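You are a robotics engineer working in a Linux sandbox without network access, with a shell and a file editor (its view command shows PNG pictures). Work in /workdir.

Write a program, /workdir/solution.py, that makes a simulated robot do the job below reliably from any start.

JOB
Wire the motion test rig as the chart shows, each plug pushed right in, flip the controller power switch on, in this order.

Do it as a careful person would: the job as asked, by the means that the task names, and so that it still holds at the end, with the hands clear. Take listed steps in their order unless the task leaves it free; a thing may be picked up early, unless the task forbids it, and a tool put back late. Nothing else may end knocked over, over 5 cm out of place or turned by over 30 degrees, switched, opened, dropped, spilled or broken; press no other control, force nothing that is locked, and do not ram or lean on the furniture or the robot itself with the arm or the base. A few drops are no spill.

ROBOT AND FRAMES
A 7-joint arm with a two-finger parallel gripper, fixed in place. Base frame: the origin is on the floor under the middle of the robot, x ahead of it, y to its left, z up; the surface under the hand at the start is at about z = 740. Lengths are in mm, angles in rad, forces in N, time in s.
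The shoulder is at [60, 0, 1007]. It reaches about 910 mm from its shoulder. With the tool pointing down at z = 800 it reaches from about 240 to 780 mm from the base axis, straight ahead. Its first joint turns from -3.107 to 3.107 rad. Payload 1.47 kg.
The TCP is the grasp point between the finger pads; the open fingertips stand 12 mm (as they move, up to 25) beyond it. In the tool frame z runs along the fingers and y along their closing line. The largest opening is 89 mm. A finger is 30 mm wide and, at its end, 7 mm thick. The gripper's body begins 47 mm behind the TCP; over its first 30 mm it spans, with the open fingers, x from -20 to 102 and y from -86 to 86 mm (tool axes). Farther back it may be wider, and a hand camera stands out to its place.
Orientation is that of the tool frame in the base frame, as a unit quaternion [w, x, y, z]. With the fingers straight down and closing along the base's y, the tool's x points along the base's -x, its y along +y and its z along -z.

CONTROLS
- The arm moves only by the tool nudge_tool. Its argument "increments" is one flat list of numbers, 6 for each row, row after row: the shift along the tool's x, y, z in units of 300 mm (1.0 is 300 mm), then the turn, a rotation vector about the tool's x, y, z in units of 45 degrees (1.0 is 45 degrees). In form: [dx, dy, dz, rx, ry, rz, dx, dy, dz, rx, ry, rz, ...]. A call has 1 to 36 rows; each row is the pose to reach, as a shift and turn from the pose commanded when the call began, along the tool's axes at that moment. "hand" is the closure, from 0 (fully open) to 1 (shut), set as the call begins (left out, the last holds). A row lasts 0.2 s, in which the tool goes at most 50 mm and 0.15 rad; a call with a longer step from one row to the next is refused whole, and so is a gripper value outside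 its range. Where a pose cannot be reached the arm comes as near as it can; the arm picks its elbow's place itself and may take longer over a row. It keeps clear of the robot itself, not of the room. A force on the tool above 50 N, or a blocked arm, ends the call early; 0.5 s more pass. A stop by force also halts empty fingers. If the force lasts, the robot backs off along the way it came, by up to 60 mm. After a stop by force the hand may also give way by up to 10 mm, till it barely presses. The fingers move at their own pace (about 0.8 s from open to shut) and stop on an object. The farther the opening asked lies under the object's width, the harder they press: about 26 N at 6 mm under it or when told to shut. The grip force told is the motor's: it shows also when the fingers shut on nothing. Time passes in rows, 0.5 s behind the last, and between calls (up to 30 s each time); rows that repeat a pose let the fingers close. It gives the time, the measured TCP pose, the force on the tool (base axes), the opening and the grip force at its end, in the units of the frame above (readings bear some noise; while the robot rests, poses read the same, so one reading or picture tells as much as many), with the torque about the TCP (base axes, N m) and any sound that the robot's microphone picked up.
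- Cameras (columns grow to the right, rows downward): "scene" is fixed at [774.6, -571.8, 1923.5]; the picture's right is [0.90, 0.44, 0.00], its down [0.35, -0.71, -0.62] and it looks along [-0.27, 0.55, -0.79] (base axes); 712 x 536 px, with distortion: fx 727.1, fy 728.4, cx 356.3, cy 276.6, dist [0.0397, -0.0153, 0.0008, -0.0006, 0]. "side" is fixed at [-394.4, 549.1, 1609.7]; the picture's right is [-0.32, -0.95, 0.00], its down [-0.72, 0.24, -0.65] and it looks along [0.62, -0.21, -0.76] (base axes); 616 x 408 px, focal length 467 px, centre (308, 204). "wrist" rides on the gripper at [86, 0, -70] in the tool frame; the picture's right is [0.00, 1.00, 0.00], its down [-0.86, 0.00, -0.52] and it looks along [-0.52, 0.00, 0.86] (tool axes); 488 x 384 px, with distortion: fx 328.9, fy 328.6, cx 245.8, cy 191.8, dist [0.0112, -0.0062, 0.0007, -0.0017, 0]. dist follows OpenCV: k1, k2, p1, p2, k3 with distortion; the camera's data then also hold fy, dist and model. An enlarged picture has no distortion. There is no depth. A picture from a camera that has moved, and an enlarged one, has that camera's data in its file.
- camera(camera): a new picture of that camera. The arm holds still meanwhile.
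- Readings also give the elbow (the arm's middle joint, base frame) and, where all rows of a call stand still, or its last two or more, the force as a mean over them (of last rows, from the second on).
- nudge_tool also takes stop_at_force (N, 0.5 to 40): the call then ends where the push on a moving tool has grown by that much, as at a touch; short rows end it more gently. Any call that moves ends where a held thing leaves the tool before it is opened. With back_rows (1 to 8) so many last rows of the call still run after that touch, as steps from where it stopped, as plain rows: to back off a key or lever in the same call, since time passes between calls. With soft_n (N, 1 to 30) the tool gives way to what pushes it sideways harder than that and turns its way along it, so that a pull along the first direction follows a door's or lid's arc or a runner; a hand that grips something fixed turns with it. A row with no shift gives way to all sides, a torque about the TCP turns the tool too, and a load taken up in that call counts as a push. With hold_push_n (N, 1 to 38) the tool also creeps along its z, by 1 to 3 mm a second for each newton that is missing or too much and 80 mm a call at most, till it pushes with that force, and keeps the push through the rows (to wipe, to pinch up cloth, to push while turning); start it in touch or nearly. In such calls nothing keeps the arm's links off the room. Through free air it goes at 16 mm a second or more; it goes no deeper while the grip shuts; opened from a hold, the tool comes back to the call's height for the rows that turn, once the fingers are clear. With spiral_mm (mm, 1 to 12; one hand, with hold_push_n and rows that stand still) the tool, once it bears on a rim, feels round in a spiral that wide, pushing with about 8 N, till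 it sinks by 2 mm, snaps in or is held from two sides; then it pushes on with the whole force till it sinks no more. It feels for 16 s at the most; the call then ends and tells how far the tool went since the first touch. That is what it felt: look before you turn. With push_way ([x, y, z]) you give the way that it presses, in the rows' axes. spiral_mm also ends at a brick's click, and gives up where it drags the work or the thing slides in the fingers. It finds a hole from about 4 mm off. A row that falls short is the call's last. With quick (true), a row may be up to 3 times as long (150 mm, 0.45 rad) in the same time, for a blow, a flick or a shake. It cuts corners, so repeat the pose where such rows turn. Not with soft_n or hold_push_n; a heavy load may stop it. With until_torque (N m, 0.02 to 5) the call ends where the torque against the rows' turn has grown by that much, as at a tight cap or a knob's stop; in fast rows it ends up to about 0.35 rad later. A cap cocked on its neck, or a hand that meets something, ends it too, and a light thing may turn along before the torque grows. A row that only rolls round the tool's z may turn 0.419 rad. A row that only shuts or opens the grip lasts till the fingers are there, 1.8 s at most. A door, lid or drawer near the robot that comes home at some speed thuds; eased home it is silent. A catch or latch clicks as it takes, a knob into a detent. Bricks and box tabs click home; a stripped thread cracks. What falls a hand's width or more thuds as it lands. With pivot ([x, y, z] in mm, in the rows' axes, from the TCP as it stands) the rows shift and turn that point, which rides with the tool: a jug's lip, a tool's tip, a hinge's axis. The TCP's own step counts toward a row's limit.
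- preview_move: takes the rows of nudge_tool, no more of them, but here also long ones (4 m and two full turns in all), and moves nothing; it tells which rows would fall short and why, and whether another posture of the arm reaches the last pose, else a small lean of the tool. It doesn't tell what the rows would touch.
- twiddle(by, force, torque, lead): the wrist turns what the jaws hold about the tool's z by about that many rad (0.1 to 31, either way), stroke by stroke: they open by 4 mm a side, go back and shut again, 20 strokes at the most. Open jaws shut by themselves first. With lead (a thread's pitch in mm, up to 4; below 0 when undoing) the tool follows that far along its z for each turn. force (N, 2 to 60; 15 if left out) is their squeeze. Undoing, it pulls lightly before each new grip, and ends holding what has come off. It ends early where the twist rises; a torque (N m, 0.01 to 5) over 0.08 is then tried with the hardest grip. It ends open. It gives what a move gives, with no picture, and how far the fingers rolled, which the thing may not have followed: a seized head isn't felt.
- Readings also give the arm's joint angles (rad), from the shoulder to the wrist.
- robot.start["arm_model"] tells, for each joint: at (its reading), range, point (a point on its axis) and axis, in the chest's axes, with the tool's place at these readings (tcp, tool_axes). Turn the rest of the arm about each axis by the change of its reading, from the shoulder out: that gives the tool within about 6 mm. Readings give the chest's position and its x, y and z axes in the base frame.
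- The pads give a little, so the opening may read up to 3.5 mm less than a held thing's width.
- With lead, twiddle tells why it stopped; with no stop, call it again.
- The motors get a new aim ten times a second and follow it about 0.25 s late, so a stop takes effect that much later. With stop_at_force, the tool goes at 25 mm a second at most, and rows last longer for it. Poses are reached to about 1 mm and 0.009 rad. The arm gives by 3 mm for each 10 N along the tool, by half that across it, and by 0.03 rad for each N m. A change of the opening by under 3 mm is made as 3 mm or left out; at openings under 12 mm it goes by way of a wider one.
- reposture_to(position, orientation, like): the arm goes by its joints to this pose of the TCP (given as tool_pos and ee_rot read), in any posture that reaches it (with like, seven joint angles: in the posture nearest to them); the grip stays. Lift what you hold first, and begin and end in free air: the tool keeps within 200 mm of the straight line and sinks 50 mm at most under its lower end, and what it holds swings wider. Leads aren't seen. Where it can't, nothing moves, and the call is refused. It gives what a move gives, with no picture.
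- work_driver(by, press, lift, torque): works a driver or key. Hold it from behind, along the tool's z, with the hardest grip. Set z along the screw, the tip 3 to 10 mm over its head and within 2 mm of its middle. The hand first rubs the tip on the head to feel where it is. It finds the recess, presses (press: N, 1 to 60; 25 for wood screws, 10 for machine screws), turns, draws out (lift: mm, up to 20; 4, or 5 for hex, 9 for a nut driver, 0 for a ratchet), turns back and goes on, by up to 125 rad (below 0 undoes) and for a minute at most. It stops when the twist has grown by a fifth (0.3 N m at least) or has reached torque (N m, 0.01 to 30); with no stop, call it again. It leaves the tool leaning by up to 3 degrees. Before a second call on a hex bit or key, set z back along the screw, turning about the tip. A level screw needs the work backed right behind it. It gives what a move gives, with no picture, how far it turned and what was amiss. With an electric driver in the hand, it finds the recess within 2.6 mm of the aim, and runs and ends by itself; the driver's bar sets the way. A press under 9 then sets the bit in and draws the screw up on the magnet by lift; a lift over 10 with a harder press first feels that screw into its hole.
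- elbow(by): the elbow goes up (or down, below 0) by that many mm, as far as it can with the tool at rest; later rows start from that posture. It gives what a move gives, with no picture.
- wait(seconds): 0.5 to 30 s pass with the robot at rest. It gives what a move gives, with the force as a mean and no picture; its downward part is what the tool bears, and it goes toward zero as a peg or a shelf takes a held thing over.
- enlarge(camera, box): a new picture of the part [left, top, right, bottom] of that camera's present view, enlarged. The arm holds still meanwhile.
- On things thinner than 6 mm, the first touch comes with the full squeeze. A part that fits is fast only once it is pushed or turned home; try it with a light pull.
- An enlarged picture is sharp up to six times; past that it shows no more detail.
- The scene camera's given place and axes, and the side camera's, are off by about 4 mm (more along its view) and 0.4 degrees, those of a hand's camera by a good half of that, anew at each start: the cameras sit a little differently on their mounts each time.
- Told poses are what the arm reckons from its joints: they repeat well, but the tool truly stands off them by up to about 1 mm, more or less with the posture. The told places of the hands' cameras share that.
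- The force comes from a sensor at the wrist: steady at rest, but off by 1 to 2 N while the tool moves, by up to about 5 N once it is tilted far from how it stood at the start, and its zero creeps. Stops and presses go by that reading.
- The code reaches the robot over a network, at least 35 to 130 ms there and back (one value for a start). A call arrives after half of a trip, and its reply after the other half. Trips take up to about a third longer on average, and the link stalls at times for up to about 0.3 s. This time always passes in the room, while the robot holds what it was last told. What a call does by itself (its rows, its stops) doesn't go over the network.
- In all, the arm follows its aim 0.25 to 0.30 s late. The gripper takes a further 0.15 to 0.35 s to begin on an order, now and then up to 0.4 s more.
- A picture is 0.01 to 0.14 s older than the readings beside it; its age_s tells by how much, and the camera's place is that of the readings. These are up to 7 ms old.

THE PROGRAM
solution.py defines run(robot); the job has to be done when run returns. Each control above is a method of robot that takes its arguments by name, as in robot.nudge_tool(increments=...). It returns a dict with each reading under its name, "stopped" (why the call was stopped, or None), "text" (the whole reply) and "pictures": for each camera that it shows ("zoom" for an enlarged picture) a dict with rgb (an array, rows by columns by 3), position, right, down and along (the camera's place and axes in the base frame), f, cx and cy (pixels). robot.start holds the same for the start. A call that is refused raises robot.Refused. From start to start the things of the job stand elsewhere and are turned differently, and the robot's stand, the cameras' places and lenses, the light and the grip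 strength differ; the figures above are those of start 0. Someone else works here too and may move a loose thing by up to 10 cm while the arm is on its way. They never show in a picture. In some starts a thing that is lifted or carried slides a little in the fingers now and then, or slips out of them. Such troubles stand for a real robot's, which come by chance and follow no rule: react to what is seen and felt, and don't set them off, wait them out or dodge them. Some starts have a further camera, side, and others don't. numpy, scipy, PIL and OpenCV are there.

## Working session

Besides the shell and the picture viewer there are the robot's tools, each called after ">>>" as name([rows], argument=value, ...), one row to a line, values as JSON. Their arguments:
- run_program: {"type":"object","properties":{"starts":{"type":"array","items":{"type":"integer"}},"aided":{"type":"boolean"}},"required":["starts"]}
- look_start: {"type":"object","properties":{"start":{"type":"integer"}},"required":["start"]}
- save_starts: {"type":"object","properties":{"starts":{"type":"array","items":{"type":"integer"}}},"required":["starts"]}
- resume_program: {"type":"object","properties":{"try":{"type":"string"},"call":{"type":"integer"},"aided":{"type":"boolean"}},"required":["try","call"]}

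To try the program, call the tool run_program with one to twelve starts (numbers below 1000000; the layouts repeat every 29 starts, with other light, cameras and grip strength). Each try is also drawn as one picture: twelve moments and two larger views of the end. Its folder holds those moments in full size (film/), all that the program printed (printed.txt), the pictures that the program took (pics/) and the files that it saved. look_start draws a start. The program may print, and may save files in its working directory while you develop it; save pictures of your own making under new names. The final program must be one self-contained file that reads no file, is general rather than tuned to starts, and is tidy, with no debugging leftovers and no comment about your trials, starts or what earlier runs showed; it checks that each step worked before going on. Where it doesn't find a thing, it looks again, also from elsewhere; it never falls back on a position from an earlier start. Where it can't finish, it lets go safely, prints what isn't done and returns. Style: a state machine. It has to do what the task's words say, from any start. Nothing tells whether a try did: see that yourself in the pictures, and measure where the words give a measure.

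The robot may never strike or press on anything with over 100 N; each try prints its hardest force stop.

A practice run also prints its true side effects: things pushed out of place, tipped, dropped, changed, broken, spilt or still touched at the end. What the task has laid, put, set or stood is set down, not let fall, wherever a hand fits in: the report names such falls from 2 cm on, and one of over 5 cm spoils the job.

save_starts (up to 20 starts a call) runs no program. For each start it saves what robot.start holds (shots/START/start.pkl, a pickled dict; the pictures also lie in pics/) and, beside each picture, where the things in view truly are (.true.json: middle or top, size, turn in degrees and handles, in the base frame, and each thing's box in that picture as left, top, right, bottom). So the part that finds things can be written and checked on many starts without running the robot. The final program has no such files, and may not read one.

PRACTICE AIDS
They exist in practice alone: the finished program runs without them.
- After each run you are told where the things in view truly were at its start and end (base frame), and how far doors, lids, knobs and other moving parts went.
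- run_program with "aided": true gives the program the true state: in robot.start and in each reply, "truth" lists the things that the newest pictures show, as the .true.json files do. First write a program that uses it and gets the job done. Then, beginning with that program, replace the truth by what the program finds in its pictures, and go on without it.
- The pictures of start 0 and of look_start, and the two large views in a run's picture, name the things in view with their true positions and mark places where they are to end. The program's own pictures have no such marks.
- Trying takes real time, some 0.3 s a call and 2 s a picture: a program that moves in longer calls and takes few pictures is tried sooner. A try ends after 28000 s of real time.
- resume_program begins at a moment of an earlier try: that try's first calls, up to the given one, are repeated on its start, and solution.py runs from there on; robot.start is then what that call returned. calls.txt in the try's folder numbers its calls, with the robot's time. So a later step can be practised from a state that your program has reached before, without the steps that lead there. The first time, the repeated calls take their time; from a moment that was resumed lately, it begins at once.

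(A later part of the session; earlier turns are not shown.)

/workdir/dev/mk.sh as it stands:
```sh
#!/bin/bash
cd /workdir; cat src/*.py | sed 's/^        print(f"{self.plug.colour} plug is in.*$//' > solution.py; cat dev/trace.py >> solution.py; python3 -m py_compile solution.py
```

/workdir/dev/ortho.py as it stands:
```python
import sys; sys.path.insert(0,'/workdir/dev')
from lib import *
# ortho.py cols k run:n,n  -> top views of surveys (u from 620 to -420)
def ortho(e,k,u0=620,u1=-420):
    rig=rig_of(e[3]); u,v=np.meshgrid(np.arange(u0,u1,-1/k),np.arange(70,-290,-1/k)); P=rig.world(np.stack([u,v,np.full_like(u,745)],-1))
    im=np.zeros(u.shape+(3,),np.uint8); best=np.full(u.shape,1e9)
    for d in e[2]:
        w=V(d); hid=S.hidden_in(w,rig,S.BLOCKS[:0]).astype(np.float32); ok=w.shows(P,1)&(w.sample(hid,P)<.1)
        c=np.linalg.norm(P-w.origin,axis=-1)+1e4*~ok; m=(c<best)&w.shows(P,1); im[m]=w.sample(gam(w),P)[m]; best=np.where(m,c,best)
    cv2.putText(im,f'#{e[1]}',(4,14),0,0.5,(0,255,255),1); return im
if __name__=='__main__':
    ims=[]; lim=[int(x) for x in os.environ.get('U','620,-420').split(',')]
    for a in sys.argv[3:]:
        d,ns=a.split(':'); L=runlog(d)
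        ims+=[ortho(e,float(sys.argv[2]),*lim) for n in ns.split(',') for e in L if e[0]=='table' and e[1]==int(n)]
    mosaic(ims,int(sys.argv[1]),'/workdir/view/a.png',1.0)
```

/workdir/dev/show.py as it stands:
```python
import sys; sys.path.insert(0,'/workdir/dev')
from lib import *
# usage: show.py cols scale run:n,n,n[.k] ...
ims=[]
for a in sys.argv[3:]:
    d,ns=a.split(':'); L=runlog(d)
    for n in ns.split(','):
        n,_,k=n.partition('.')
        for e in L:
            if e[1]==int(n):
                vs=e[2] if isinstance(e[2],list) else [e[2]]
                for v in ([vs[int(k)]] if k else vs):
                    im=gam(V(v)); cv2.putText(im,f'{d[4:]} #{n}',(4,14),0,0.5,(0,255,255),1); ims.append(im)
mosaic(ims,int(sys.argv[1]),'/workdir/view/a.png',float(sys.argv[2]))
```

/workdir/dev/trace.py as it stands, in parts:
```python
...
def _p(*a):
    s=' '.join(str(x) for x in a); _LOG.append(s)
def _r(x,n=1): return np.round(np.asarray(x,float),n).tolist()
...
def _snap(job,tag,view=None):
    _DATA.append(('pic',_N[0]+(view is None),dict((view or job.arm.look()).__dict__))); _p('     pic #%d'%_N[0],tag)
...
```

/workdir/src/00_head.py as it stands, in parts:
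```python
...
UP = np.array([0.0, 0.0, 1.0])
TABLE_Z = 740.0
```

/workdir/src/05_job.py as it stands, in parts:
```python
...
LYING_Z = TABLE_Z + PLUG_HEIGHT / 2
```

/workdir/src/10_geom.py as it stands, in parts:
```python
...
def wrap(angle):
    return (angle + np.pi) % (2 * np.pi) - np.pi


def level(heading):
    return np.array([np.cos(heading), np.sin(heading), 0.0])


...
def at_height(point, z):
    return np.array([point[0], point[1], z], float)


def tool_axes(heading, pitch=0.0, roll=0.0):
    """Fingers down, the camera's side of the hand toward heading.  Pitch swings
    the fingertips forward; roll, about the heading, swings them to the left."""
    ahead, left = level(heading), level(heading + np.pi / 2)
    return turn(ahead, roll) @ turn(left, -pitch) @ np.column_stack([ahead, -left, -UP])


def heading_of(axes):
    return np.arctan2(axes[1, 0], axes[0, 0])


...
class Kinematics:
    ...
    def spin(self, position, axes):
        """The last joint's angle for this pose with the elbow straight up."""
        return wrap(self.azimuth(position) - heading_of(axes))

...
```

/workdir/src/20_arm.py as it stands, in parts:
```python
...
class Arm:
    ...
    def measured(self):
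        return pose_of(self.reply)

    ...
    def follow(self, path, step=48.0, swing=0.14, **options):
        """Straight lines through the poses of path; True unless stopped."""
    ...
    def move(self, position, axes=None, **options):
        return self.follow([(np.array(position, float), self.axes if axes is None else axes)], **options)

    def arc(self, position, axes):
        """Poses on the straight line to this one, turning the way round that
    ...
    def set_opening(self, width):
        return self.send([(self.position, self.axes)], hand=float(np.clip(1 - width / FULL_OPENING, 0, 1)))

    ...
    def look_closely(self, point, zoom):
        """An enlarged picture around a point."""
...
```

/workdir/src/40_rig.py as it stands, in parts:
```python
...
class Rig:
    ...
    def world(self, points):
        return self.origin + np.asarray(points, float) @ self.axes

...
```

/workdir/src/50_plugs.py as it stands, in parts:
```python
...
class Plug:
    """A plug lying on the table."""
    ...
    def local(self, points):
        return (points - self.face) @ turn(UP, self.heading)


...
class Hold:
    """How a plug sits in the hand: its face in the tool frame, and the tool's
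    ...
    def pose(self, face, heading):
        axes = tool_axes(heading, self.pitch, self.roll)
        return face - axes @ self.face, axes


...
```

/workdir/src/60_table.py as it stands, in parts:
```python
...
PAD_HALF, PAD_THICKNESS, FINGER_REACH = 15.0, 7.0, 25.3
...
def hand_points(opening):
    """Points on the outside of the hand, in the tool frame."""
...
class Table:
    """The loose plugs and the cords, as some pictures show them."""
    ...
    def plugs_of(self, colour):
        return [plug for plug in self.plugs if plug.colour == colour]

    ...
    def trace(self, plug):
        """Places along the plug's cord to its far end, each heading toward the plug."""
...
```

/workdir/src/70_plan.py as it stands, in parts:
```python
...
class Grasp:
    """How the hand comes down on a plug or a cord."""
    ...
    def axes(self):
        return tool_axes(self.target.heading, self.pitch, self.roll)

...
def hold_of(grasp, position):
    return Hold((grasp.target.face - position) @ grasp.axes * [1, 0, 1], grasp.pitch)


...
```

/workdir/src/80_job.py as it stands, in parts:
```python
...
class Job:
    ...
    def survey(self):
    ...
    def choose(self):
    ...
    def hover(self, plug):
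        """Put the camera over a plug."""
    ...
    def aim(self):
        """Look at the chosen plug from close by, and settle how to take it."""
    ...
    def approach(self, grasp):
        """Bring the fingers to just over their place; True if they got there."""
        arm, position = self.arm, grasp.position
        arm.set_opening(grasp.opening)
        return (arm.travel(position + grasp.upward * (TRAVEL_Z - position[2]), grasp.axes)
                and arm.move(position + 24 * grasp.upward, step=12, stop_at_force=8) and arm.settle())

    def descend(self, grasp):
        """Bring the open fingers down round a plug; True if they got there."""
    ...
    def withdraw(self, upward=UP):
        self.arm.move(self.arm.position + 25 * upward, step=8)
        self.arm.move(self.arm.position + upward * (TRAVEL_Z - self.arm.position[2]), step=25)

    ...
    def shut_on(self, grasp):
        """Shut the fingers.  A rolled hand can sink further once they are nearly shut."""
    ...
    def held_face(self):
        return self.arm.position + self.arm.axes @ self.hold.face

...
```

```bash
cd /workdir; cut -c1-200 runs/029_start110/log.txt; python3 dev/show.py 4 0.8 029_start110:$(grep "pic #" runs/029_start110/log.txt | awk '{print substr($2,2)}' | paste -sd,)
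```

```text
#397 714s go 
     table #408 r(125,-214,-43|1.35)
     table #410 r(124,-215,-42|1.38)
width 13.9
     pic #419 held
ik True low 15.040408051430745
rolled True 13.9 [0.49, 0.17, 0.05, 2.64, 1.83, 0.82, -1.18]
down True [346.3, 326.5, 757.4]
     pic #423 rolled
     pic #425 open
     pic #427 back
     table #439 r(134,-209,-31|1.35)
     table #441 r(133,-211,-30|1.34)
width 13.9
     pic #449 held
ik True low 15.58020599020972
rolled True 13.9 [0.54, 0.25, -0.04, 2.54, 1.56, 0.92, -1.13]
down True [341.8, 338.3, 758.0]
     pic #453 rolled
     pic #455 open
     pic #457 back
     table #468 r(140,-207,-21|1.35)
     table #470 r(139,-206,-21|1.25)
width 13.9
     pic #479 held
ik True low 15.49757001539865
rolled True 13.9 [1.08, 0.73, 0.21, 1.7, -0.68, 1.58, 1.18]
down True [341.2, 347.6, 757.8]
     pic #483 rolled
     pic #485 open
     pic #487 back
     table #500 r(139,-208,-25|1.31)
     table #502 r(138,-210,-25|1.35)
width 13.9
     pic #509 held
ik True low 15.371047534941681
rolled True 13.9 [1.28, 0.74, -0.06, 1.67, -0.5, 1.55, 1.12]
down True [338.0, 343.6, 757.7]
     pic #513 rolled
     pic #515 open
     pic #517 back
     table #528 r(138,-211,-27|1.30)
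     table #530 r(137,-212,-28|1.35)
width 13.9
     pic #536 held
```

View /workdir/view/a.png

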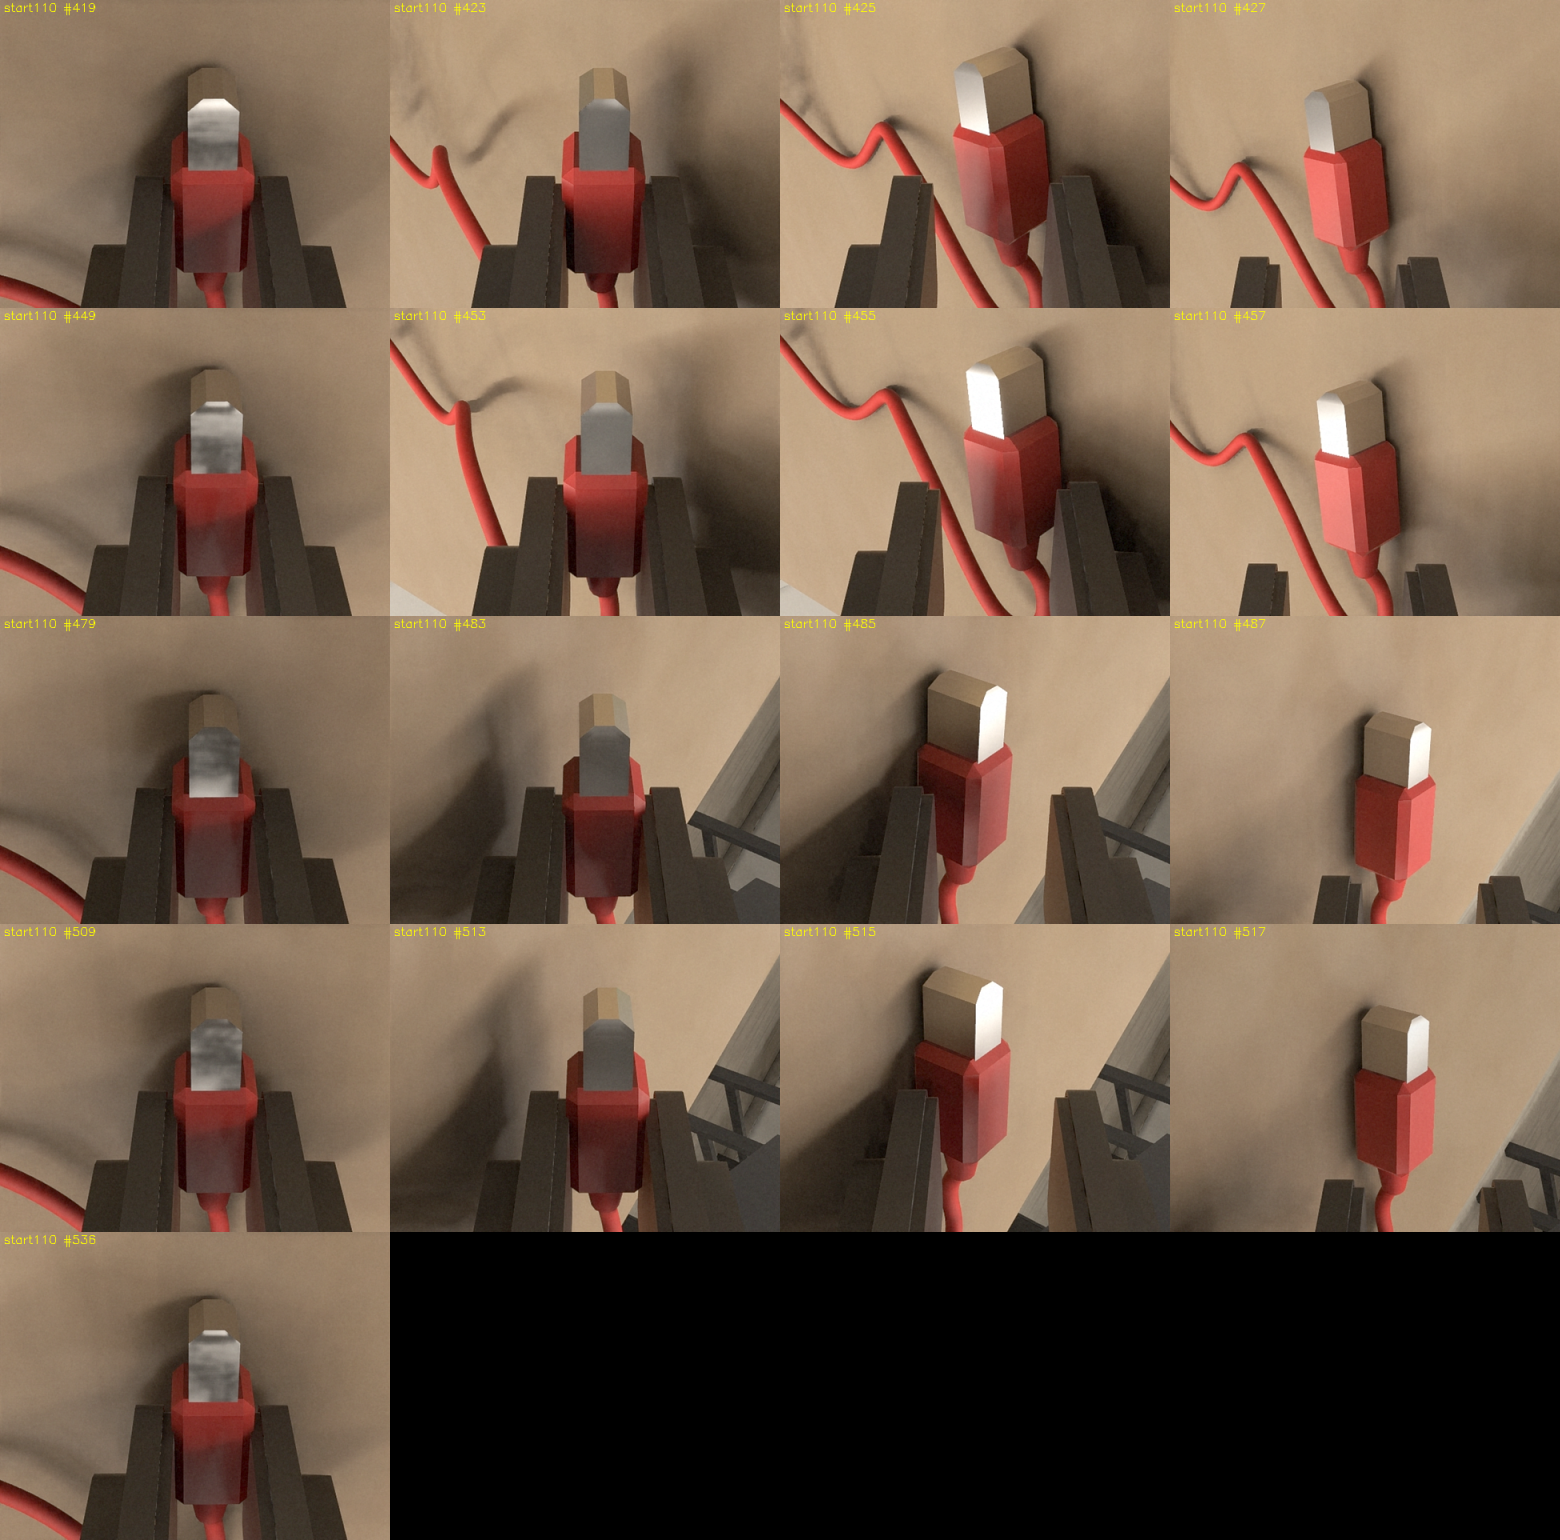

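```bash
cd /workdir; cat > dev/exp_roll.py <<'E'
def _take(job):
    job.survey(); job.choose(); s=job.aim()
    g=job.grasp; g.lift=5.0; g.pitch=0.0
    job.descend(g); job.shut_on(g); job.hold=hold_of(g,job.arm.measured()[0]); _p('width',job.arm.opening)
    return g
def _down(job):
    arm=job.arm; R=arm.axes; low=(arm.position+hand_points(21)@R.T)[:,2].min()-TABLE_Z
    ok=arm.move(arm.position-UP*(low-1),step=3,stop_at_force=3); _p('down',ok,_r(job.held_face()))
    face=job.held_face()
    arm.set_opening(21)
    arm.move(arm.position-25*R[:,2],step=5)
    _snap(job,'back')
    job.withdraw()
def _first(job):
    def go():
        arm=job.arm; rig=job.rig
        for kind,roll in (('straight',0.95),('straight',-0.95),('yaw',0.95),('yaw',-0.95)):
            g=_take(job); face=job.held_face(); h=job.plug.heading
            if arm.opening>14.5: break
            H=lambda r: Hold(job.hold.face,job.hold.pitch,r)
            arm.move(arm.position+8*UP,step=10); face=face+8*UP
            if kind=='straight':
                h=rig.heading-np.pi/2-0.1; goal=rig.world([0,-225,face[2]])
                ok=arm.follow(arm.arc(*H(0).pose(face,h))+[H(0).pose(goal,h)],step=10,stop_at_force=2.5); face=job.held_face()
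                _p('pulled',ok,_r(rig.local(face)),_r(arm.force)); face=face-10*level(h)
            face=face+10*UP
            ok=arm.follow([H(roll*k).pose(face,h) for k in (0,.25,.5,.75,1)],step=10,stop_at_force=7)
            if kind=='yaw':
                ok=arm.follow([H(roll).pose(face+k*60*rig.axes[0],h+1.4*k) for k in (.25,.5,.75,1)],step=10,stop_at_force=7)
            _p(kind,'rolled',ok,arm.opening,_r(arm.joints,2))
            _down(job)
        else: _take(job)
        _snap(job,'held',arm.look_closely(job.held_face(),2.5))
    return go
E
python3 dev/res.py 028_start110 396 dev/exp_roll.py
```

```text
mount [-1.339e-01 -2.954e+00  7.951e-01  1.400e-03 -2.000e-04  6.000e-04] filled ['bed probe', 'controller PROBE', 'controller STOP', 'end stop', 'fan', 'controller FAN', 'controller Y', 'Y motor', 'X motor']
```

>>> resume_program(try="028_start110", call=396)

```text
start 110: the program ran to its end; ended at 931 s after 130 calls; force stops 0; side effects: rig red b is still touched; picture: runs/030_start110/film.png
truly, at the start (base frame, mm): red lead middle [259.0, 438.0, 744.0]; red plug middle [124.0, 561.0, 747.0], turned 47.0 degrees; red plug middle [392.0, 313.0, 747.0], turned -134.0 degrees; green lead middle [282.0, 415.0, 744.0]; green plug middle [177.0, 561.0, 747.0], turned 42.0 degrees; green plug middle [380.0, 261.0, 747.0], turned -144.0 degrees; blue lead middle [280.0, 573.0, 743.0]; blue plug middle [131.0, 679.0, 747.0], turned 55.0 degrees; blue plug middle [430.0, 467.0, 747.0], turned -125.0 degrees; white lead middle [663.0, 108.0, 744.0]; white plug middle [590.0, 277.0, 747.0], turned 28.0 degrees; white plug middle [755.0, -47.0, 747.0], turned -135.0 degrees; yellow lead middle [599.0, 200.0, 743.0];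 yellow plug middle [468.0, 332.0, 747.0], turned 42.0 degrees; yellow plug middle [734.0, 71.0, 747.0], turned -139.0 degrees; controller power switch middle [589.0, 405.0, 818.0], turned to -0.0 degrees (shut 0.0, open 50.0)
truly, at the end (base frame, mm): red lead middle [281.0, 444.0, 755.0]; red plug middle [323.0, 622.0, 778.0], turned 137.0 degrees; red plug middle [287.0, 285.0, 748.0], turned -171.0 degrees; green lead middle [347.0, 477.0, 761.0]; green plug middle [385.0, 561.0, 778.0], turned -46.0 degrees; green plug middle [477.0, 468.0, 778.0], turned -44.0 degrees; blue lead middle [502.0, 314.0, 760.0]; blue plug middle [507.0, 436.0, 778.0], turned -45.0 degrees; blue plug middle [626.0, 317.0, 777.0], turned -45.0 degrees; white lead middle [549.0, 274.0, 759.0]; white plug middle [540.0, 407.0, 778.0], turned -45.0 degrees; white plug middle [680.0, 266.0, 777.0], turned -45.0 degrees; yellow lead middle [595.0, 237.0, 758.0]; yellow plug middle [571.0, 376.0, 778.0], turned -45.0 degrees; yellow plug middle [730.0, 217.0, 778.0], turned -45.0 degrees; controller power switch middle [589.0, 405.0, 818.0], turned to -0.0 degrees (shut 0.0, open 50.0)
truly, parts that move: controller power switch turns from 0 (shut) to 50 (open) degrees: -0 at the start, -0 to -0 on the way, -0 at the end
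931 {} {}
```

```bash
cd /workdir; R=030_start110; cut -c1-200 runs/$R/log.txt; U=450,-100 python3 dev/ortho.py 3 1.0 $R:$(grep "table #" runs/$R/log.txt | awk 'NR%2==1{print substr($2,2)}' | paste -sd,)
```

```text
#397 714s go 
     table #407 r(125,-214,-43|1.35)
     table #409 r(124,-215,-43|1.34)
width 13.9
     #418 STOP stopped in row 19: the force on the tool changed by as much as was ask  F [0.3, 2.6, -0.1] z 778.7 w 13.9
pulled False [6.0, -223.5, 755.3] [0.3, 2.6, -0.1]
straight rolled True 13.9 [0.12, 0.74, 0.5, 2.88, 0.04, -1.34, 1.19]
down True [406.2, 244.5, 757.6]
     pic #423 back
     table #434 r(51,-208,-100|1.33)
     table #436 r(49,-208,-100|1.34)
width 13.9
     #446 STOP stopped in row 5: the force on the tool changed by as much as was aske  F [0.0, 2.9, 0.0] z 778.7 w 13.9
pulled False [3.2, -223.4, 755.3] [0.0, 2.9, 0.0]
straight rolled True 13.9 [0.54, 1.01, 0.21, 1.19, -0.14, 1.91, 1.65]
down True [408.2, 242.6, 757.6]
     pic #451 back
     table #464 r(60,-226,-109|1.34)
     table #466 r(60,-225,-110|1.30)
width 13.9
yaw rolled True 13.9 [0.88, 0.91, -0.7, 2.36, -1.46, -1.48, 1.65]
down True [335.2, 304.7, 757.7]
     pic #479 back
     #485 SHORT : row 8 (row 8: joint 6, 7 at its end (1 is at the shoulder); short by 20.0 mm and 0.052 rad)
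     table #492 r(99,-241,-69|1.37)
     table #494 r(98,-241,-70|1.39)
width 13.9
yaw rolled True 13.9 [1.22, 0.44, 0.19, 2.24, -0.97, 1.25, 1.16]
down True [302.7, 327.1, 757.8]
     pic #507 back
     table #518 r(134,-279,-74|1.26)
     table #520 r(133,-279,-72|1.22)
width 13.9
     pic #526 held
```

View /workdir/view/a.png

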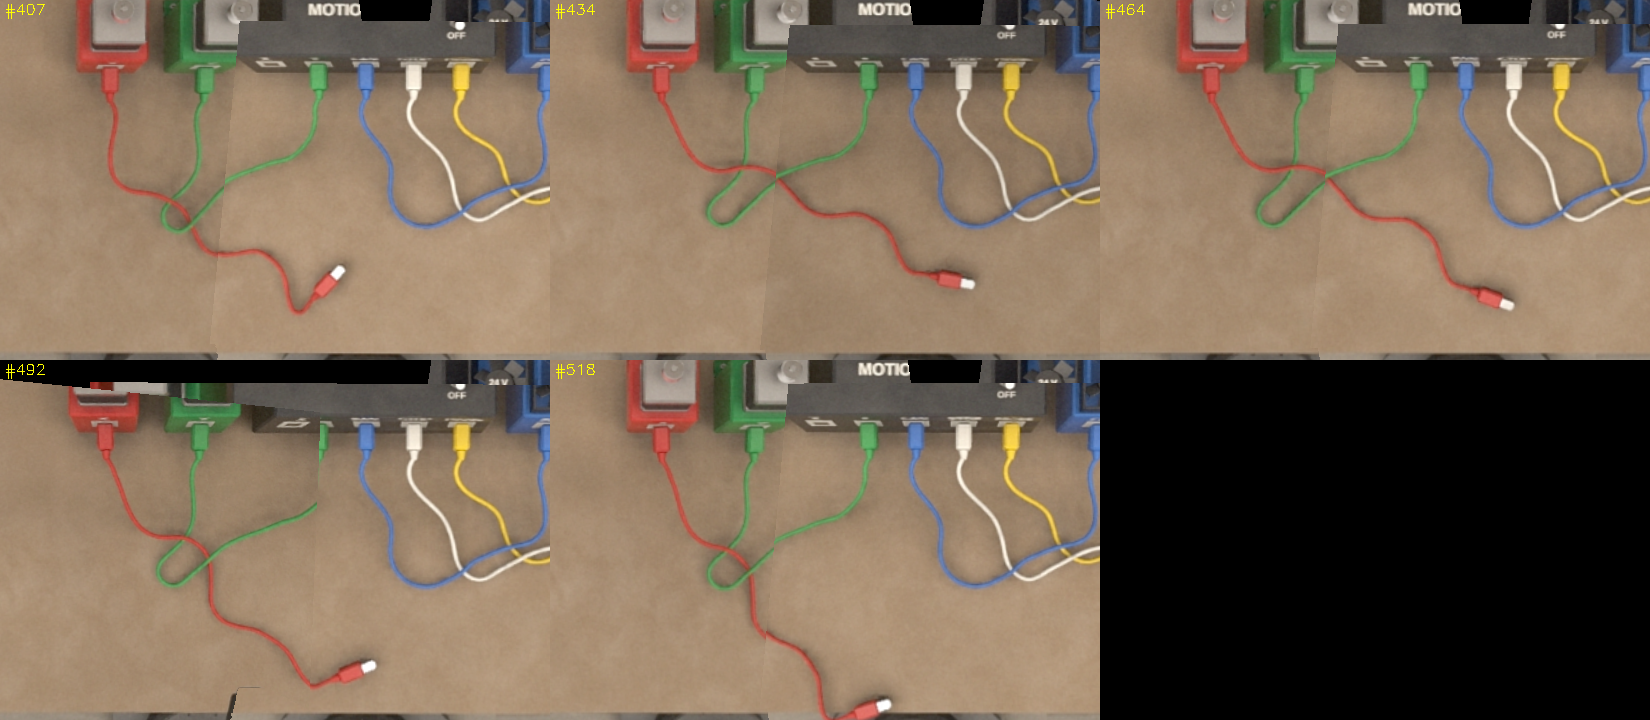

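```bash
cd /workdir; cat > dev/exp_roll.py <<'E'
def _see(job):
    for k in range(2):
        job.hover(job.plug); view=job.arm.look_closely(job.plug.middle,1.7)
        near=Table([view],job.rig,job.filled); job.plug=near.plugs_of('red')[0]
        if k or abs(wrap(job.plug.heading-heading_of(job.arm.axes)))<0.5: break
    job.table=near
def _take(job,roll=0.0,setback=5,width=None,lift=1.0):
    _see(job); arm=job.arm
    g=job.grasp=Grasp(job.plug,0.0,roll,22,setback,lift); ok=job.descend(g)
    if roll:
        nearly=(width or 15)+3.5; arm.set_opening(nearly)
        if not arm.move(arm.position-((22-nearly)/2*np.tan(abs(roll))+2)*g.upward,step=1.5,stop_at_force=3): arm.move(arm.position+0.3*g.upward)
    arm.set_opening(0); job.hold=hold_of(g,arm.measured()[0]); _p('take',roll,setback,ok,'width',arm.opening)
def _down(job,w):
    arm=job.arm; R=arm.axes; low=(arm.position+hand_points(w)@R.T)[:,2].min()-TABLE_Z
    ok=arm.move(arm.position-UP*(low-1),step=3,stop_at_force=3); face=job.held_face(); _p('down',ok,_r(face),arm.opening)
    if R[2,2]>-0.9: _snap(job,'rolled',arm.look_closely(face,2.2))
    arm.set_opening(w)
    arm.move(arm.position-25*R[:,2],step=5)
    if R[2,2]>-0.9: _snap(job,'back',arm.look_closely(face,2.2))
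    job.withdraw(); job.plug=Plug('red',at_height(face,LYING_Z),job.plug.heading)
def _centre(job):
    _take(job); arm=job.arm; h=job.rig.heading-0.5
    arm.move(arm.position+8*UP); arm.follow(arm.arc(*job.hold.pose(job.rig.world([110,-170,755]),h)),step=10)
    job.plug.heading=h; _down(job,24)
def _first(job):
    def go():
        arm=job.arm; rig=job.rig
        job.survey(); job.choose(); _centre(job)
        for kind,s in (('askew',1),('askew',-1),('sleeve',1),('sleeve',-1),('cord',1),('cord',-1)):
            _p('==',kind,s)
            if kind=='cord':
                _see(job); pl=job.table.trace(job.plug)[2]; h=pl.heading
                g=Grasp(Plug('red',pl.face,h+np.pi/2*(1 if abs(job.kin.spin(pl.face,tool_axes(h+np.pi/2)))<1.6 else -1)),0,0,0,-PAD_HALF,1.5)
                job.approach(g); ok=arm.move(g.position,step=2,stop_at_force=2.5); _p('touch',ok,_r(arm.position),_r(arm.force))
                arm.move(arm.position-0.7*UP)
                for k in range(3):
                    arm.move(arm.position+4*s*level(h+np.pi/2),step=2); _p('F',_r(arm.force)); _snap(job,'cord',arm.look_closely(job.plug.middle,2.2))
                job.withdraw()
            else:
                if kind=='askew': _take(job,-0.3*s)
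                else: _take(job,-0.38*s,25.5,8)
                face=job.held_face()+14*UP; h=job.plug.heading
                H=lambda r: Hold(job.hold.face,job.hold.pitch,r)
                arm.move(arm.position+14*UP,step=10)
                ok=arm.follow([H(0.95*s*k).pose(face,h) for k in (0,.25,.5,.75,1)],step=10,stop_at_force=7)
                _p(kind,'rolled',ok,arm.opening,_r(arm.joints,2))
                _down(job,22 if kind=='askew' else 14)
            _centre(job)
    return go
E
python3 dev/res.py 028_start110 396 dev/exp_roll.py
```

```text
mount [-1.339e-01 -2.954e+00  7.951e-01  1.400e-03 -2.000e-04  6.000e-04] filled ['bed probe', 'controller PROBE', 'controller STOP', 'end stop', 'fan', 'controller FAN', 'controller Y', 'Y motor', 'X motor']
```

>>> resume_program(try="028_start110", call=396)

```text
start 110: the program ran to its end; ended at 1055 s after 241 calls; force stops 0; side effects: none; picture: runs/031_start110/film.png
truly, at the start (base frame, mm): red lead middle [259.0, 438.0, 744.0]; red plug middle [124.0, 561.0, 747.0], turned 47.0 degrees; red plug middle [392.0, 313.0, 747.0], turned -134.0 degrees; green lead middle [282.0, 415.0, 744.0]; green plug middle [177.0, 561.0, 747.0], turned 42.0 degrees; green plug middle [380.0, 261.0, 747.0], turned -144.0 degrees; blue lead middle [280.0, 573.0, 743.0]; blue plug middle [131.0, 679.0, 747.0], turned 55.0 degrees; blue plug middle [430.0, 467.0, 747.0], turned -125.0 degrees; white lead middle [663.0, 108.0, 744.0]; white plug middle [590.0, 277.0, 747.0], turned 28.0 degrees; white plug middle [755.0, -47.0, 747.0], turned -135.0 degrees; yellow lead middle [599.0, 200.0, 743.0]; yellow plug middle [468.0, 332.0, 747.0], turned 42.0 degrees; yellow plug middle [734.0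, 71.0, 747.0], turned -139.0 degrees; controller power switch middle [589.0, 405.0, 818.0], turned to -0.0 degrees (shut 0.0, open 50.0)
truly, at the end (base frame, mm): red lead middle [297.0, 464.0, 757.0]; red plug middle [323.0, 622.0, 778.0], turned 137.0 degrees; red plug middle [368.0, 347.0, 748.0], turned 110.0 degrees; green lead middle [347.0, 476.0, 762.0]; green plug middle [385.0, 561.0, 778.0], turned -46.0 degrees; green plug middle [477.0, 469.0, 778.0], turned -44.0 degrees; blue lead middle [502.0, 314.0, 760.0]; blue plug middle [507.0, 436.0, 778.0], turned -45.0 degrees; white lead middle [549.0, 274.0, 759.0]; white plug middle [540.0, 407.0, 778.0], turned -45.0 degrees; white plug middle [680.0, 266.0, 777.0], turned -45.0 degrees; yellow lead middle [595.0, 237.0, 758.0]; yellow plug middle [571.0, 376.0, 778.0], turned -45.0 degrees; yellow plug middle [730.0, 217.0, 778.0], turned -45.0 degrees; controller power switch middle [589.0, 405.0, 818.0], turned to -0.0 degrees (shut 0.0, open 50.0)
truly, parts that move: controller power switch turns from 0 (shut) to 50 (open) degrees: -0 at the start, -0 to -0 on the way, -0 at the end
1054 {} {}
```

```bash
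cd /workdir; R=031_start110; cut -c1-200 runs/$R/log.txt | grep -v "table #"; python3 dev/show.py 4 0.7 $R:$(grep "pic #" runs/$R/log.txt | awk '{print substr($2,2)}' | paste -sd,)
```

```text
#397 714s go 
take 0.0 5 True width 13.9
down True [376.7, 348.1, 746.3] 13.9
== askew 1
     #434 STOP stopped in row 7: the force on the tool changed by as much as was aske  F [0.4, 0.0, 1.3] z 775.5 w 21.1
     descend failed, off [-0.7, 1.5, 5.6] joints [0.96, 0.38, 0.02, 2.14, -0.36, 0.82, 0.86]
     #437 STOP stopped in row 2: the force on the tool changed by as much as was aske  F [0.8, 0.1, 1.0] z 776.0 w 18.2
take -0.3 5 False width 0.0
     #440 STOP stopped in row 2: the held thing left the tool; the commanded pose is   F [0.5, 0.3, 0.0] z 789.6 w 0.0
askew rolled True 0.0 [0.09, 0.41, 0.36, 2.35, 1.23, 0.87, -1.03]
     #442 STOP stopped in row 3: the force on the tool changed by as much as was aske  F [1.1, 1.2, 0.1] z 773.5 w 0.0
down False [371.8, 351.9, 754.6] 0.0
     pic #443 rolled
     pic #446 back
take 0.0 5 True width 13.9
down True [376.7, 348.1, 746.8] 13.9
== askew -1
     #474 STOP stopped in row 2: the force on the tool changed by as much as was aske  F [1.1, 0.7, 0.5] z 768.8 w 18.2
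take 0.3 5 True width 13.9
askew rolled True 13.9 [1.13, 0.82, 0.09, 1.57, -0.62, 1.58, 1.13]
down True [373.2, 350.0, 758.2] 13.9
     pic #480 rolled
     pic #483 back
take 0.0 5 True width 13.9
down True [376.7, 348.1, 747.1] 13.9
== sleeve 1
     #507 STOP stopped in row 6: the force on the tool changed by as much as was aske  F [0.5, 0.4, 2.0] z 773.1 w 20.8
     #510 STOP stopped in row 3: the force on the tool changed by as much as was aske  F [0.5, 0.6, 1.5] z 771.7 w 11.2
take -0.38 25.5 True width 0.0
sleeve rolled True 0.0 [-0.06, 0.39, 0.54, 2.45, 1.32, 0.78, -1.08]
down True [375.0, 351.0, 752.8] 0.0
     pic #516 rolled
     pic #519 back
take 0.0 5 True width 13.9
down True [376.7, 348.1, 747.1] 13.9
== sleeve -1
     #548 STOP stopped in row 3: the force on the tool changed by as much as was aske  F [0.6, 0.5, 0.9] z 768.0 w 10.9
take 0.38 25.5 True width 7.6
sleeve rolled True 7.6 [1.06, 0.78, 0.19, 1.64, -0.66, 1.6, 1.2]
down True [372.8, 351.3, 755.0] 7.6
     pic #554 rolled
     pic #557 back
take 0.0 5 True width 13.9
down True [376.7, 348.1, 746.5] 13.9
== cord 1
     #581 STOP stopped in row 13: the force on the tool changed by as much as was ask  F [0.2, 0.1, 1.4] z 768.6 w 0.0
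touch False [322.3, 341.6, 768.6] [0.2, 0.1, 1.4]
F [-1.0, 0.3, 3.1]
     pic #584 cord
F [-1.1, 0.3, 2.9]
     pic #586 cord
F [-1.2, 0.0, 3.0]
     pic #588 cord
take 0.0 5 True width 13.9
down True [376.7, 348.1, 747.1] 13.9
== cord -1
     #613 STOP stopped in row 13: the force on the tool changed by as much as was ask  F [0.4, 0.4, 1.1] z 768.9 w 0.0
touch False [323.1, 342.1, 768.9] [0.4, 0.4, 1.1]
F [2.0, 0.6, 2.9]
     pic #616 cord
F [2.2, 1.0, 2.4]
     pic #618 cord
F [2.2, 0.7, 2.6]
     pic #620 cord
take 0.0 5 True width 13.9
down True [376.7, 348.1, 747.6] 13.9
```

View /workdir/view/a.png

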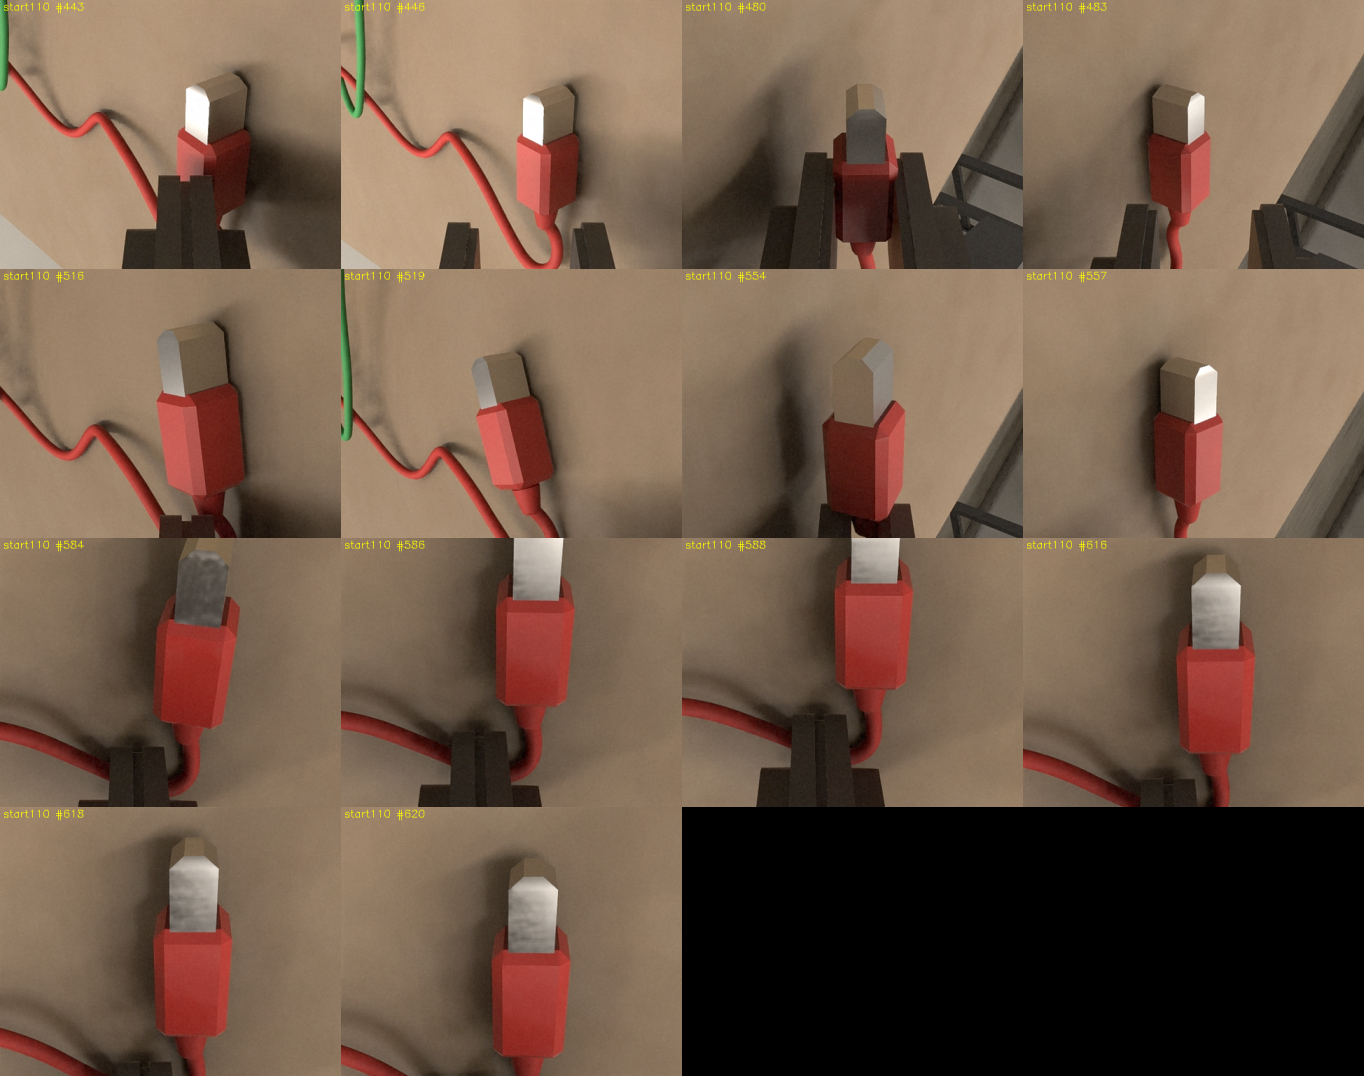

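```bash
cd /workdir; python3 - <<'E'
s=open('dev/exp_roll.py').read()
s=s[:s.index('def _first')]+'''def _first(job):
    def go():
        arm=job.arm; rig=job.rig
        job.survey(); job.choose()
        for kind,s in (('taut',1),('taut',-1),('high',1),('high',-1),('wait',1),('wait',-1)):
            _p('==',kind,s); _take(job,lift=4); w=arm.opening
            H=lambda r: Hold(job.hold.face,job.hold.pitch,r)
            arm.move(arm.position+18*UP,step=10); h=job.plug.heading=rig.heading-0.3
            face=rig.world([130,-170,766])
            arm.follow(arm.arc(*H(0).pose(face,h)),step=10)
            if kind=='high':
                face=rig.world([200,-130,900]); arm.move(H(0).pose(face,h)[0],step=15,stop_at_force=3); face=job.held_face()
            ok=arm.follow([H(0.95*s*k).pose(face,h) for k in (0,.25,.5,.75,1)],step=10,stop_at_force=7)
            if kind=='taut':
                ok=arm.move(H(0.95*s).pose(rig.world([-30,-215,766]),h)[0],step=10,stop_at_force=3); _p('taut',_r(rig.local(job.held_face())))
            if kind=='wait': arm.robot.wait(seconds=30); arm.robot.wait(seconds=30)
            arm.move(H(0.95*s).pose(rig.world([110,-180,766]),h)[0],step=10,stop_at_force=7)
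            _p(kind,'rolled',ok,arm.opening,_r(arm.joints,2))
            _down(job,21)
        _take(job)
    return go
'''
open('dev/exp_roll.py','w').write(s)
E
python3 dev/res.py 028_start110 396 dev/exp_roll.py
```

```text
mount [-1.339e-01 -2.954e+00  7.951e-01  1.400e-03 -2.000e-04  6.000e-04] filled ['bed probe', 'controller PROBE', 'controller STOP', 'end stop', 'fan', 'controller FAN', 'controller Y', 'Y motor', 'X motor']
```

>>> resume_program(try="028_start110", call=396)

```text
start 110: the program ran to its end; ended at 1073 s after 145 calls; force stops 0; side effects: rig red b is still touched; picture: runs/032_start110/film.png
truly, at the start (base frame, mm): red lead middle [259.0, 438.0, 744.0]; red plug middle [124.0, 561.0, 747.0], turned 47.0 degrees; red plug middle [392.0, 313.0, 747.0], turned -134.0 degrees; green lead middle [282.0, 415.0, 744.0]; green plug middle [177.0, 561.0, 747.0], turned 42.0 degrees; green plug middle [380.0, 261.0, 747.0], turned -144.0 degrees; blue lead middle [280.0, 573.0, 743.0]; blue plug middle [131.0, 679.0, 747.0], turned 55.0 degrees; blue plug middle [430.0, 467.0, 747.0], turned -125.0 degrees; white lead middle [663.0, 108.0, 744.0]; white plug middle [590.0, 277.0, 747.0], turned 28.0 degrees; white plug middle [755.0, -47.0, 747.0], turned -135.0 degrees; yellow lead middle [599.0, 200.0, 743.0]; yellow plug middle [468.0, 332.0, 747.0], turned 42.0 degrees; yellow plug middle [734.0, 71.0, 747.0], turned -139.0 degrees; controller power switch middle [589.0, 405.0, 818.0], turned to -0.0 degrees (shut 0.0, open 50.0)
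truly, at the end (base frame, mm): red lead middle [291.0, 455.0, 760.0]; red plug middle [323.0, 623.0, 778.0], turned 135.0 degrees; red plug middle [361.0, 332.0, 747.0], turned -69.0 degrees; green lead middle [350.0, 476.0, 757.0]; green plug middle [385.0, 561.0, 778.0], turned -46.0 degrees; green plug middle [477.0, 468.0, 778.0], turned -44.0 degrees; blue lead middle [502.0, 314.0, 760.0]; blue plug middle [507.0, 436.0, 778.0], turned -45.0 degrees; blue plug middle [626.0, 317.0, 777.0], turned -45.0 degrees; white lead middle [549.0, 274.0, 759.0]; white plug middle [540.0, 407.0, 778.0], turned -45.0 degrees; white plug middle [680.0, 266.0, 777.0], turned -45.0 degrees; yellow plug middle [571.0, 376.0, 778.0], turned -45.0 degrees; yellow plug middle [730.0, 217.0, 778.0], turned -45.0 degrees; controller power switch middle [589.0, 405.0, 818.0], turned to -0.0 degrees (shut 0.0, open 50.0)
truly, parts that move: controller power switch turns from 0 (shut) to 50 (open) degrees: -0 at the start, -0 to -0 on the way, -0 at the end
1072 {} {}
```

```bash
cd /workdir; R=032_start110; cut -c1-200 runs/$R/log.txt | grep -v "table #"; python3 dev/show.py 4 0.7 $R:$(grep "pic #" runs/$R/log.txt | awk '{print substr($2,2)}' | paste -sd,)
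```

```text
#397 714s go 
== taut 1
take 0.0 5 True width 13.9
     #422 STOP stopped in row 12: the force on the tool changed by as much as was ask  F [0.1, 3.6, -0.6] z 778.9 w 13.9
taut [34.6, -195.7, 765.9]
taut rolled False 13.9 [0.15, 0.42, 0.28, 2.31, 1.14, 0.95, -1.02]
down True [369.4, 341.1, 758.2] 13.9
     pic #425 rolled
     pic #428 back
== taut -1
take 0.0 5 True width 20.1
     #442 STOP stopped in row 11: the force on the tool changed by as much as was ask  F [0.6, 2.3, 0.3] z 779.6 w 20.1
taut [38.3, -194.9, 766.4]
taut rolled False 20.1 [1.03, 0.73, 0.22, 1.74, -0.77, 1.54, 1.15]
down True [369.6, 340.9, 758.0] 20.1
     pic #445 rolled
     pic #448 back
== high 1
take 0.0 5 True width 13.9
high rolled True 13.9 [0.32, 0.41, 0.1, 2.3, 1.19, 1.0, -1.05]
down True [369.6, 341.1, 758.2] 13.9
     pic #465 rolled
     pic #468 back
== high -1
take 0.0 5 True width 20.1
high rolled True 19.5 [1.01, 0.73, 0.25, 1.74, -0.78, 1.55, 1.16]
down True [369.6, 341.1, 758.4] 19.5
     pic #484 rolled
     pic #487 back
== wait 1
take 0.0 5 True width 14.9
wait rolled True 14.9 [-0.13, 0.48, 0.57, 2.33, 1.04, 0.84, -0.98]
down True [369.6, 341.1, 758.5] 14.9
     pic #504 rolled
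     pic #507 back
== wait -1
take 0.0 5 True width 14.9
wait rolled True 14.9 [0.88, 0.76, 0.41, 1.73, -0.87, 1.61, 1.21]
down True [369.6, 341.1, 758.2] 14.9
     pic #527 rolled
     pic #530 back
take 0.0 5 True width 14.9
```

View /workdir/view/a.png

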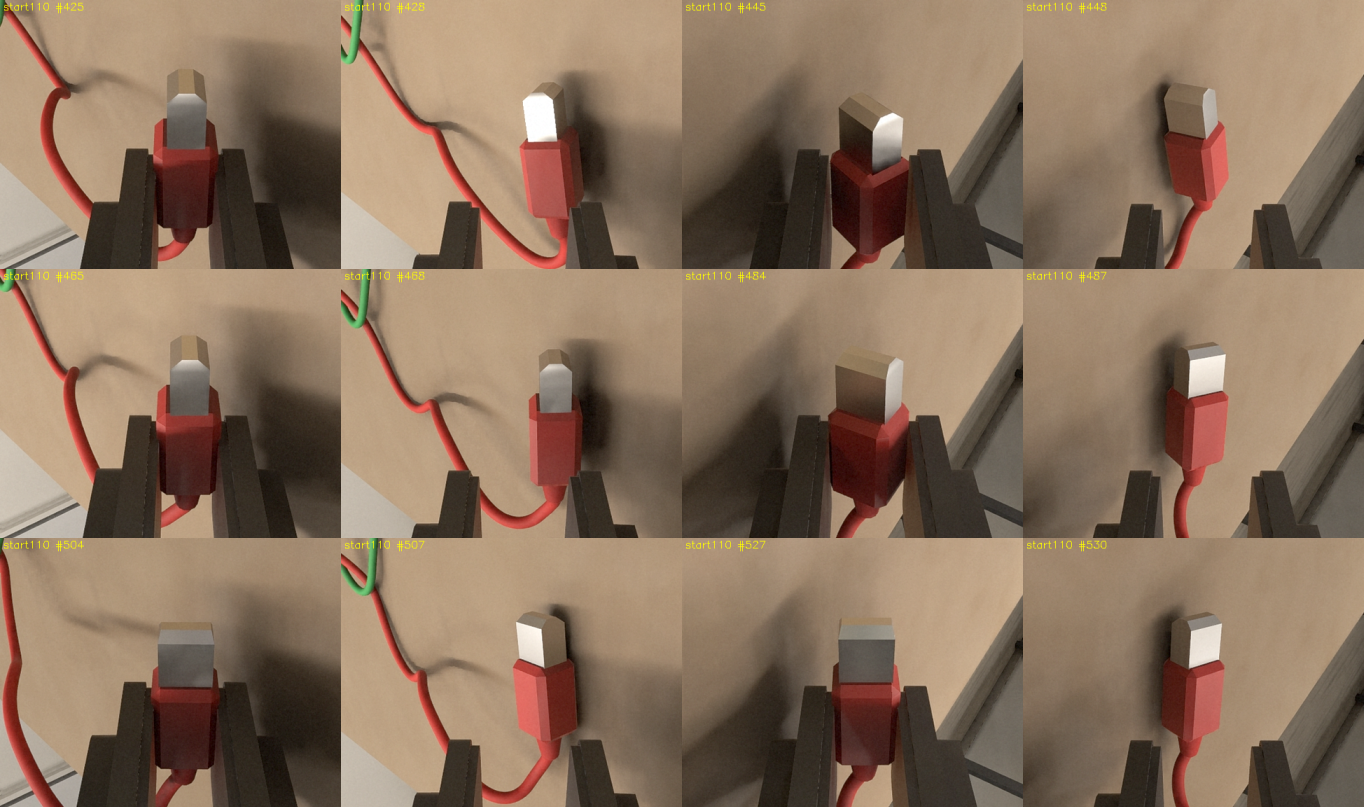

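```bash
cd /workdir; python3 - <<'E'
s=open('dev/exp_roll.py').read()
s=s[:s.index('def _first')]+'''def _first(job):
    def go():
        arm=job.arm; rig=job.rig
        job.survey(); job.choose(); s=1
        for height,reach in ((150,130),(150,130),(150,130),(100,90),(100,90),(100,90),(200,130),(200,130)):
            _p('==',height,reach); _take(job,lift=4); w=arm.opening
            H=lambda r: Hold(job.hold.face,job.hold.pitch,r)
            arm.move(arm.position+18*UP,step=10); h=job.plug.heading=rig.heading
            end=rig.world([110,-170,766]); left=rig.axes[0]
            at=lambda a: end+s*left*reach*(1-np.sin(a))+UP*height*np.cos(a)
            ok=arm.follow(arm.arc(*H(0).pose(at(0),h)),step=15,stop_at_force=7)
            ok=arm.follow([H(0.95*s*k).pose(at(k*np.pi/2),h) for k in np.linspace(0,1,7)[1:]],step=10,stop_at_force=7)
            _p('rolled',ok,arm.opening,_r(arm.joints,2))
            _down(job,max(21,w+4))
        _take(job)
    return go
'''
s=s.replace("    if R[2,2]>-0.9: _snap(job,'rolled',arm.look_closely(face,2.2))\n","").replace("roll,22,setback","roll,26,setback").replace("look_closely(face,2.2)","look_closely(face,1.5)")
open('dev/exp_roll.py','w').write(s)
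E
python3 dev/res.py 028_start110 396 dev/exp_roll.py
```

```text
mount [-1.339e-01 -2.954e+00  7.951e-01  1.400e-03 -2.000e-04  6.000e-04] filled ['bed probe', 'controller PROBE', 'controller STOP', 'end stop', 'fan', 'controller FAN', 'controller Y', 'Y motor', 'X motor']
```

>>> resume_program(try="028_start110", call=396)

```text
start 110: the program ran to its end; ended at 1063 s after 156 calls; force stops 0; side effects: rig red b is still touched; picture: runs/033_start110/film.png
truly, at the start (base frame, mm): red lead middle [259.0, 438.0, 744.0]; red plug middle [124.0, 561.0, 747.0], turned 47.0 degrees; red plug middle [392.0, 313.0, 747.0], turned -134.0 degrees; green lead middle [282.0, 415.0, 744.0]; green plug middle [177.0, 561.0, 747.0], turned 42.0 degrees; green plug middle [380.0, 261.0, 747.0], turned -144.0 degrees; blue lead middle [280.0, 573.0, 743.0]; blue plug middle [131.0, 679.0, 747.0], turned 55.0 degrees; blue plug middle [430.0, 467.0, 747.0], turned -125.0 degrees; white lead middle [663.0, 108.0, 744.0]; white plug middle [590.0, 277.0, 747.0], turned 28.0 degrees; white plug middle [755.0, -47.0, 747.0], turned -135.0 degrees; yellow lead middle [599.0, 200.0, 743.0]; yellow plug middle [468.0, 332.0, 747.0], turned 42.0 degrees; yellow plug middle [734.0, 71.0, 747.0], turned -139.0 degrees; controller power switch middle [589.0, 405.0, 818.0], turned to -0.0 degrees (shut 0.0, open 50.0)
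truly, at the end (base frame, mm): red lead middle [298.0, 463.0, 757.0]; red plug middle [323.0, 622.0, 778.0], turned 137.0 degrees; red plug middle [368.0, 350.0, 750.0], turned 47.0 degrees; green lead middle [348.0, 476.0, 759.0]; green plug middle [385.0, 561.0, 778.0], turned -46.0 degrees; green plug middle [477.0, 468.0, 778.0], turned -43.0 degrees; blue lead middle [502.0, 314.0, 760.0]; blue plug middle [507.0, 436.0, 778.0], turned -45.0 degrees; blue plug middle [626.0, 317.0, 777.0], turned -45.0 degrees; white plug middle [540.0, 407.0, 778.0], turned -45.0 degrees; white plug middle [680.0, 266.0, 777.0], turned -45.0 degrees; yellow lead middle [595.0, 237.0, 758.0]; yellow plug middle [571.0, 376.0, 778.0], turned -45.0 degrees; yellow plug middle [730.0, 217.0, 778.0], turned -45.0 degrees; controller power switch middle [589.0, 405.0, 818.0], turned to -0.0 degrees (shut 0.0, open 50.0); wiring chart middle [663.0, 677.0, 873.0], turned -29.0 degrees
truly, parts that move: controller power switch turns from 0 (shut) to 50 (open) degrees: -0 at the start, -0 to -0 on the way, -0 at the end
1062 {} {}
```

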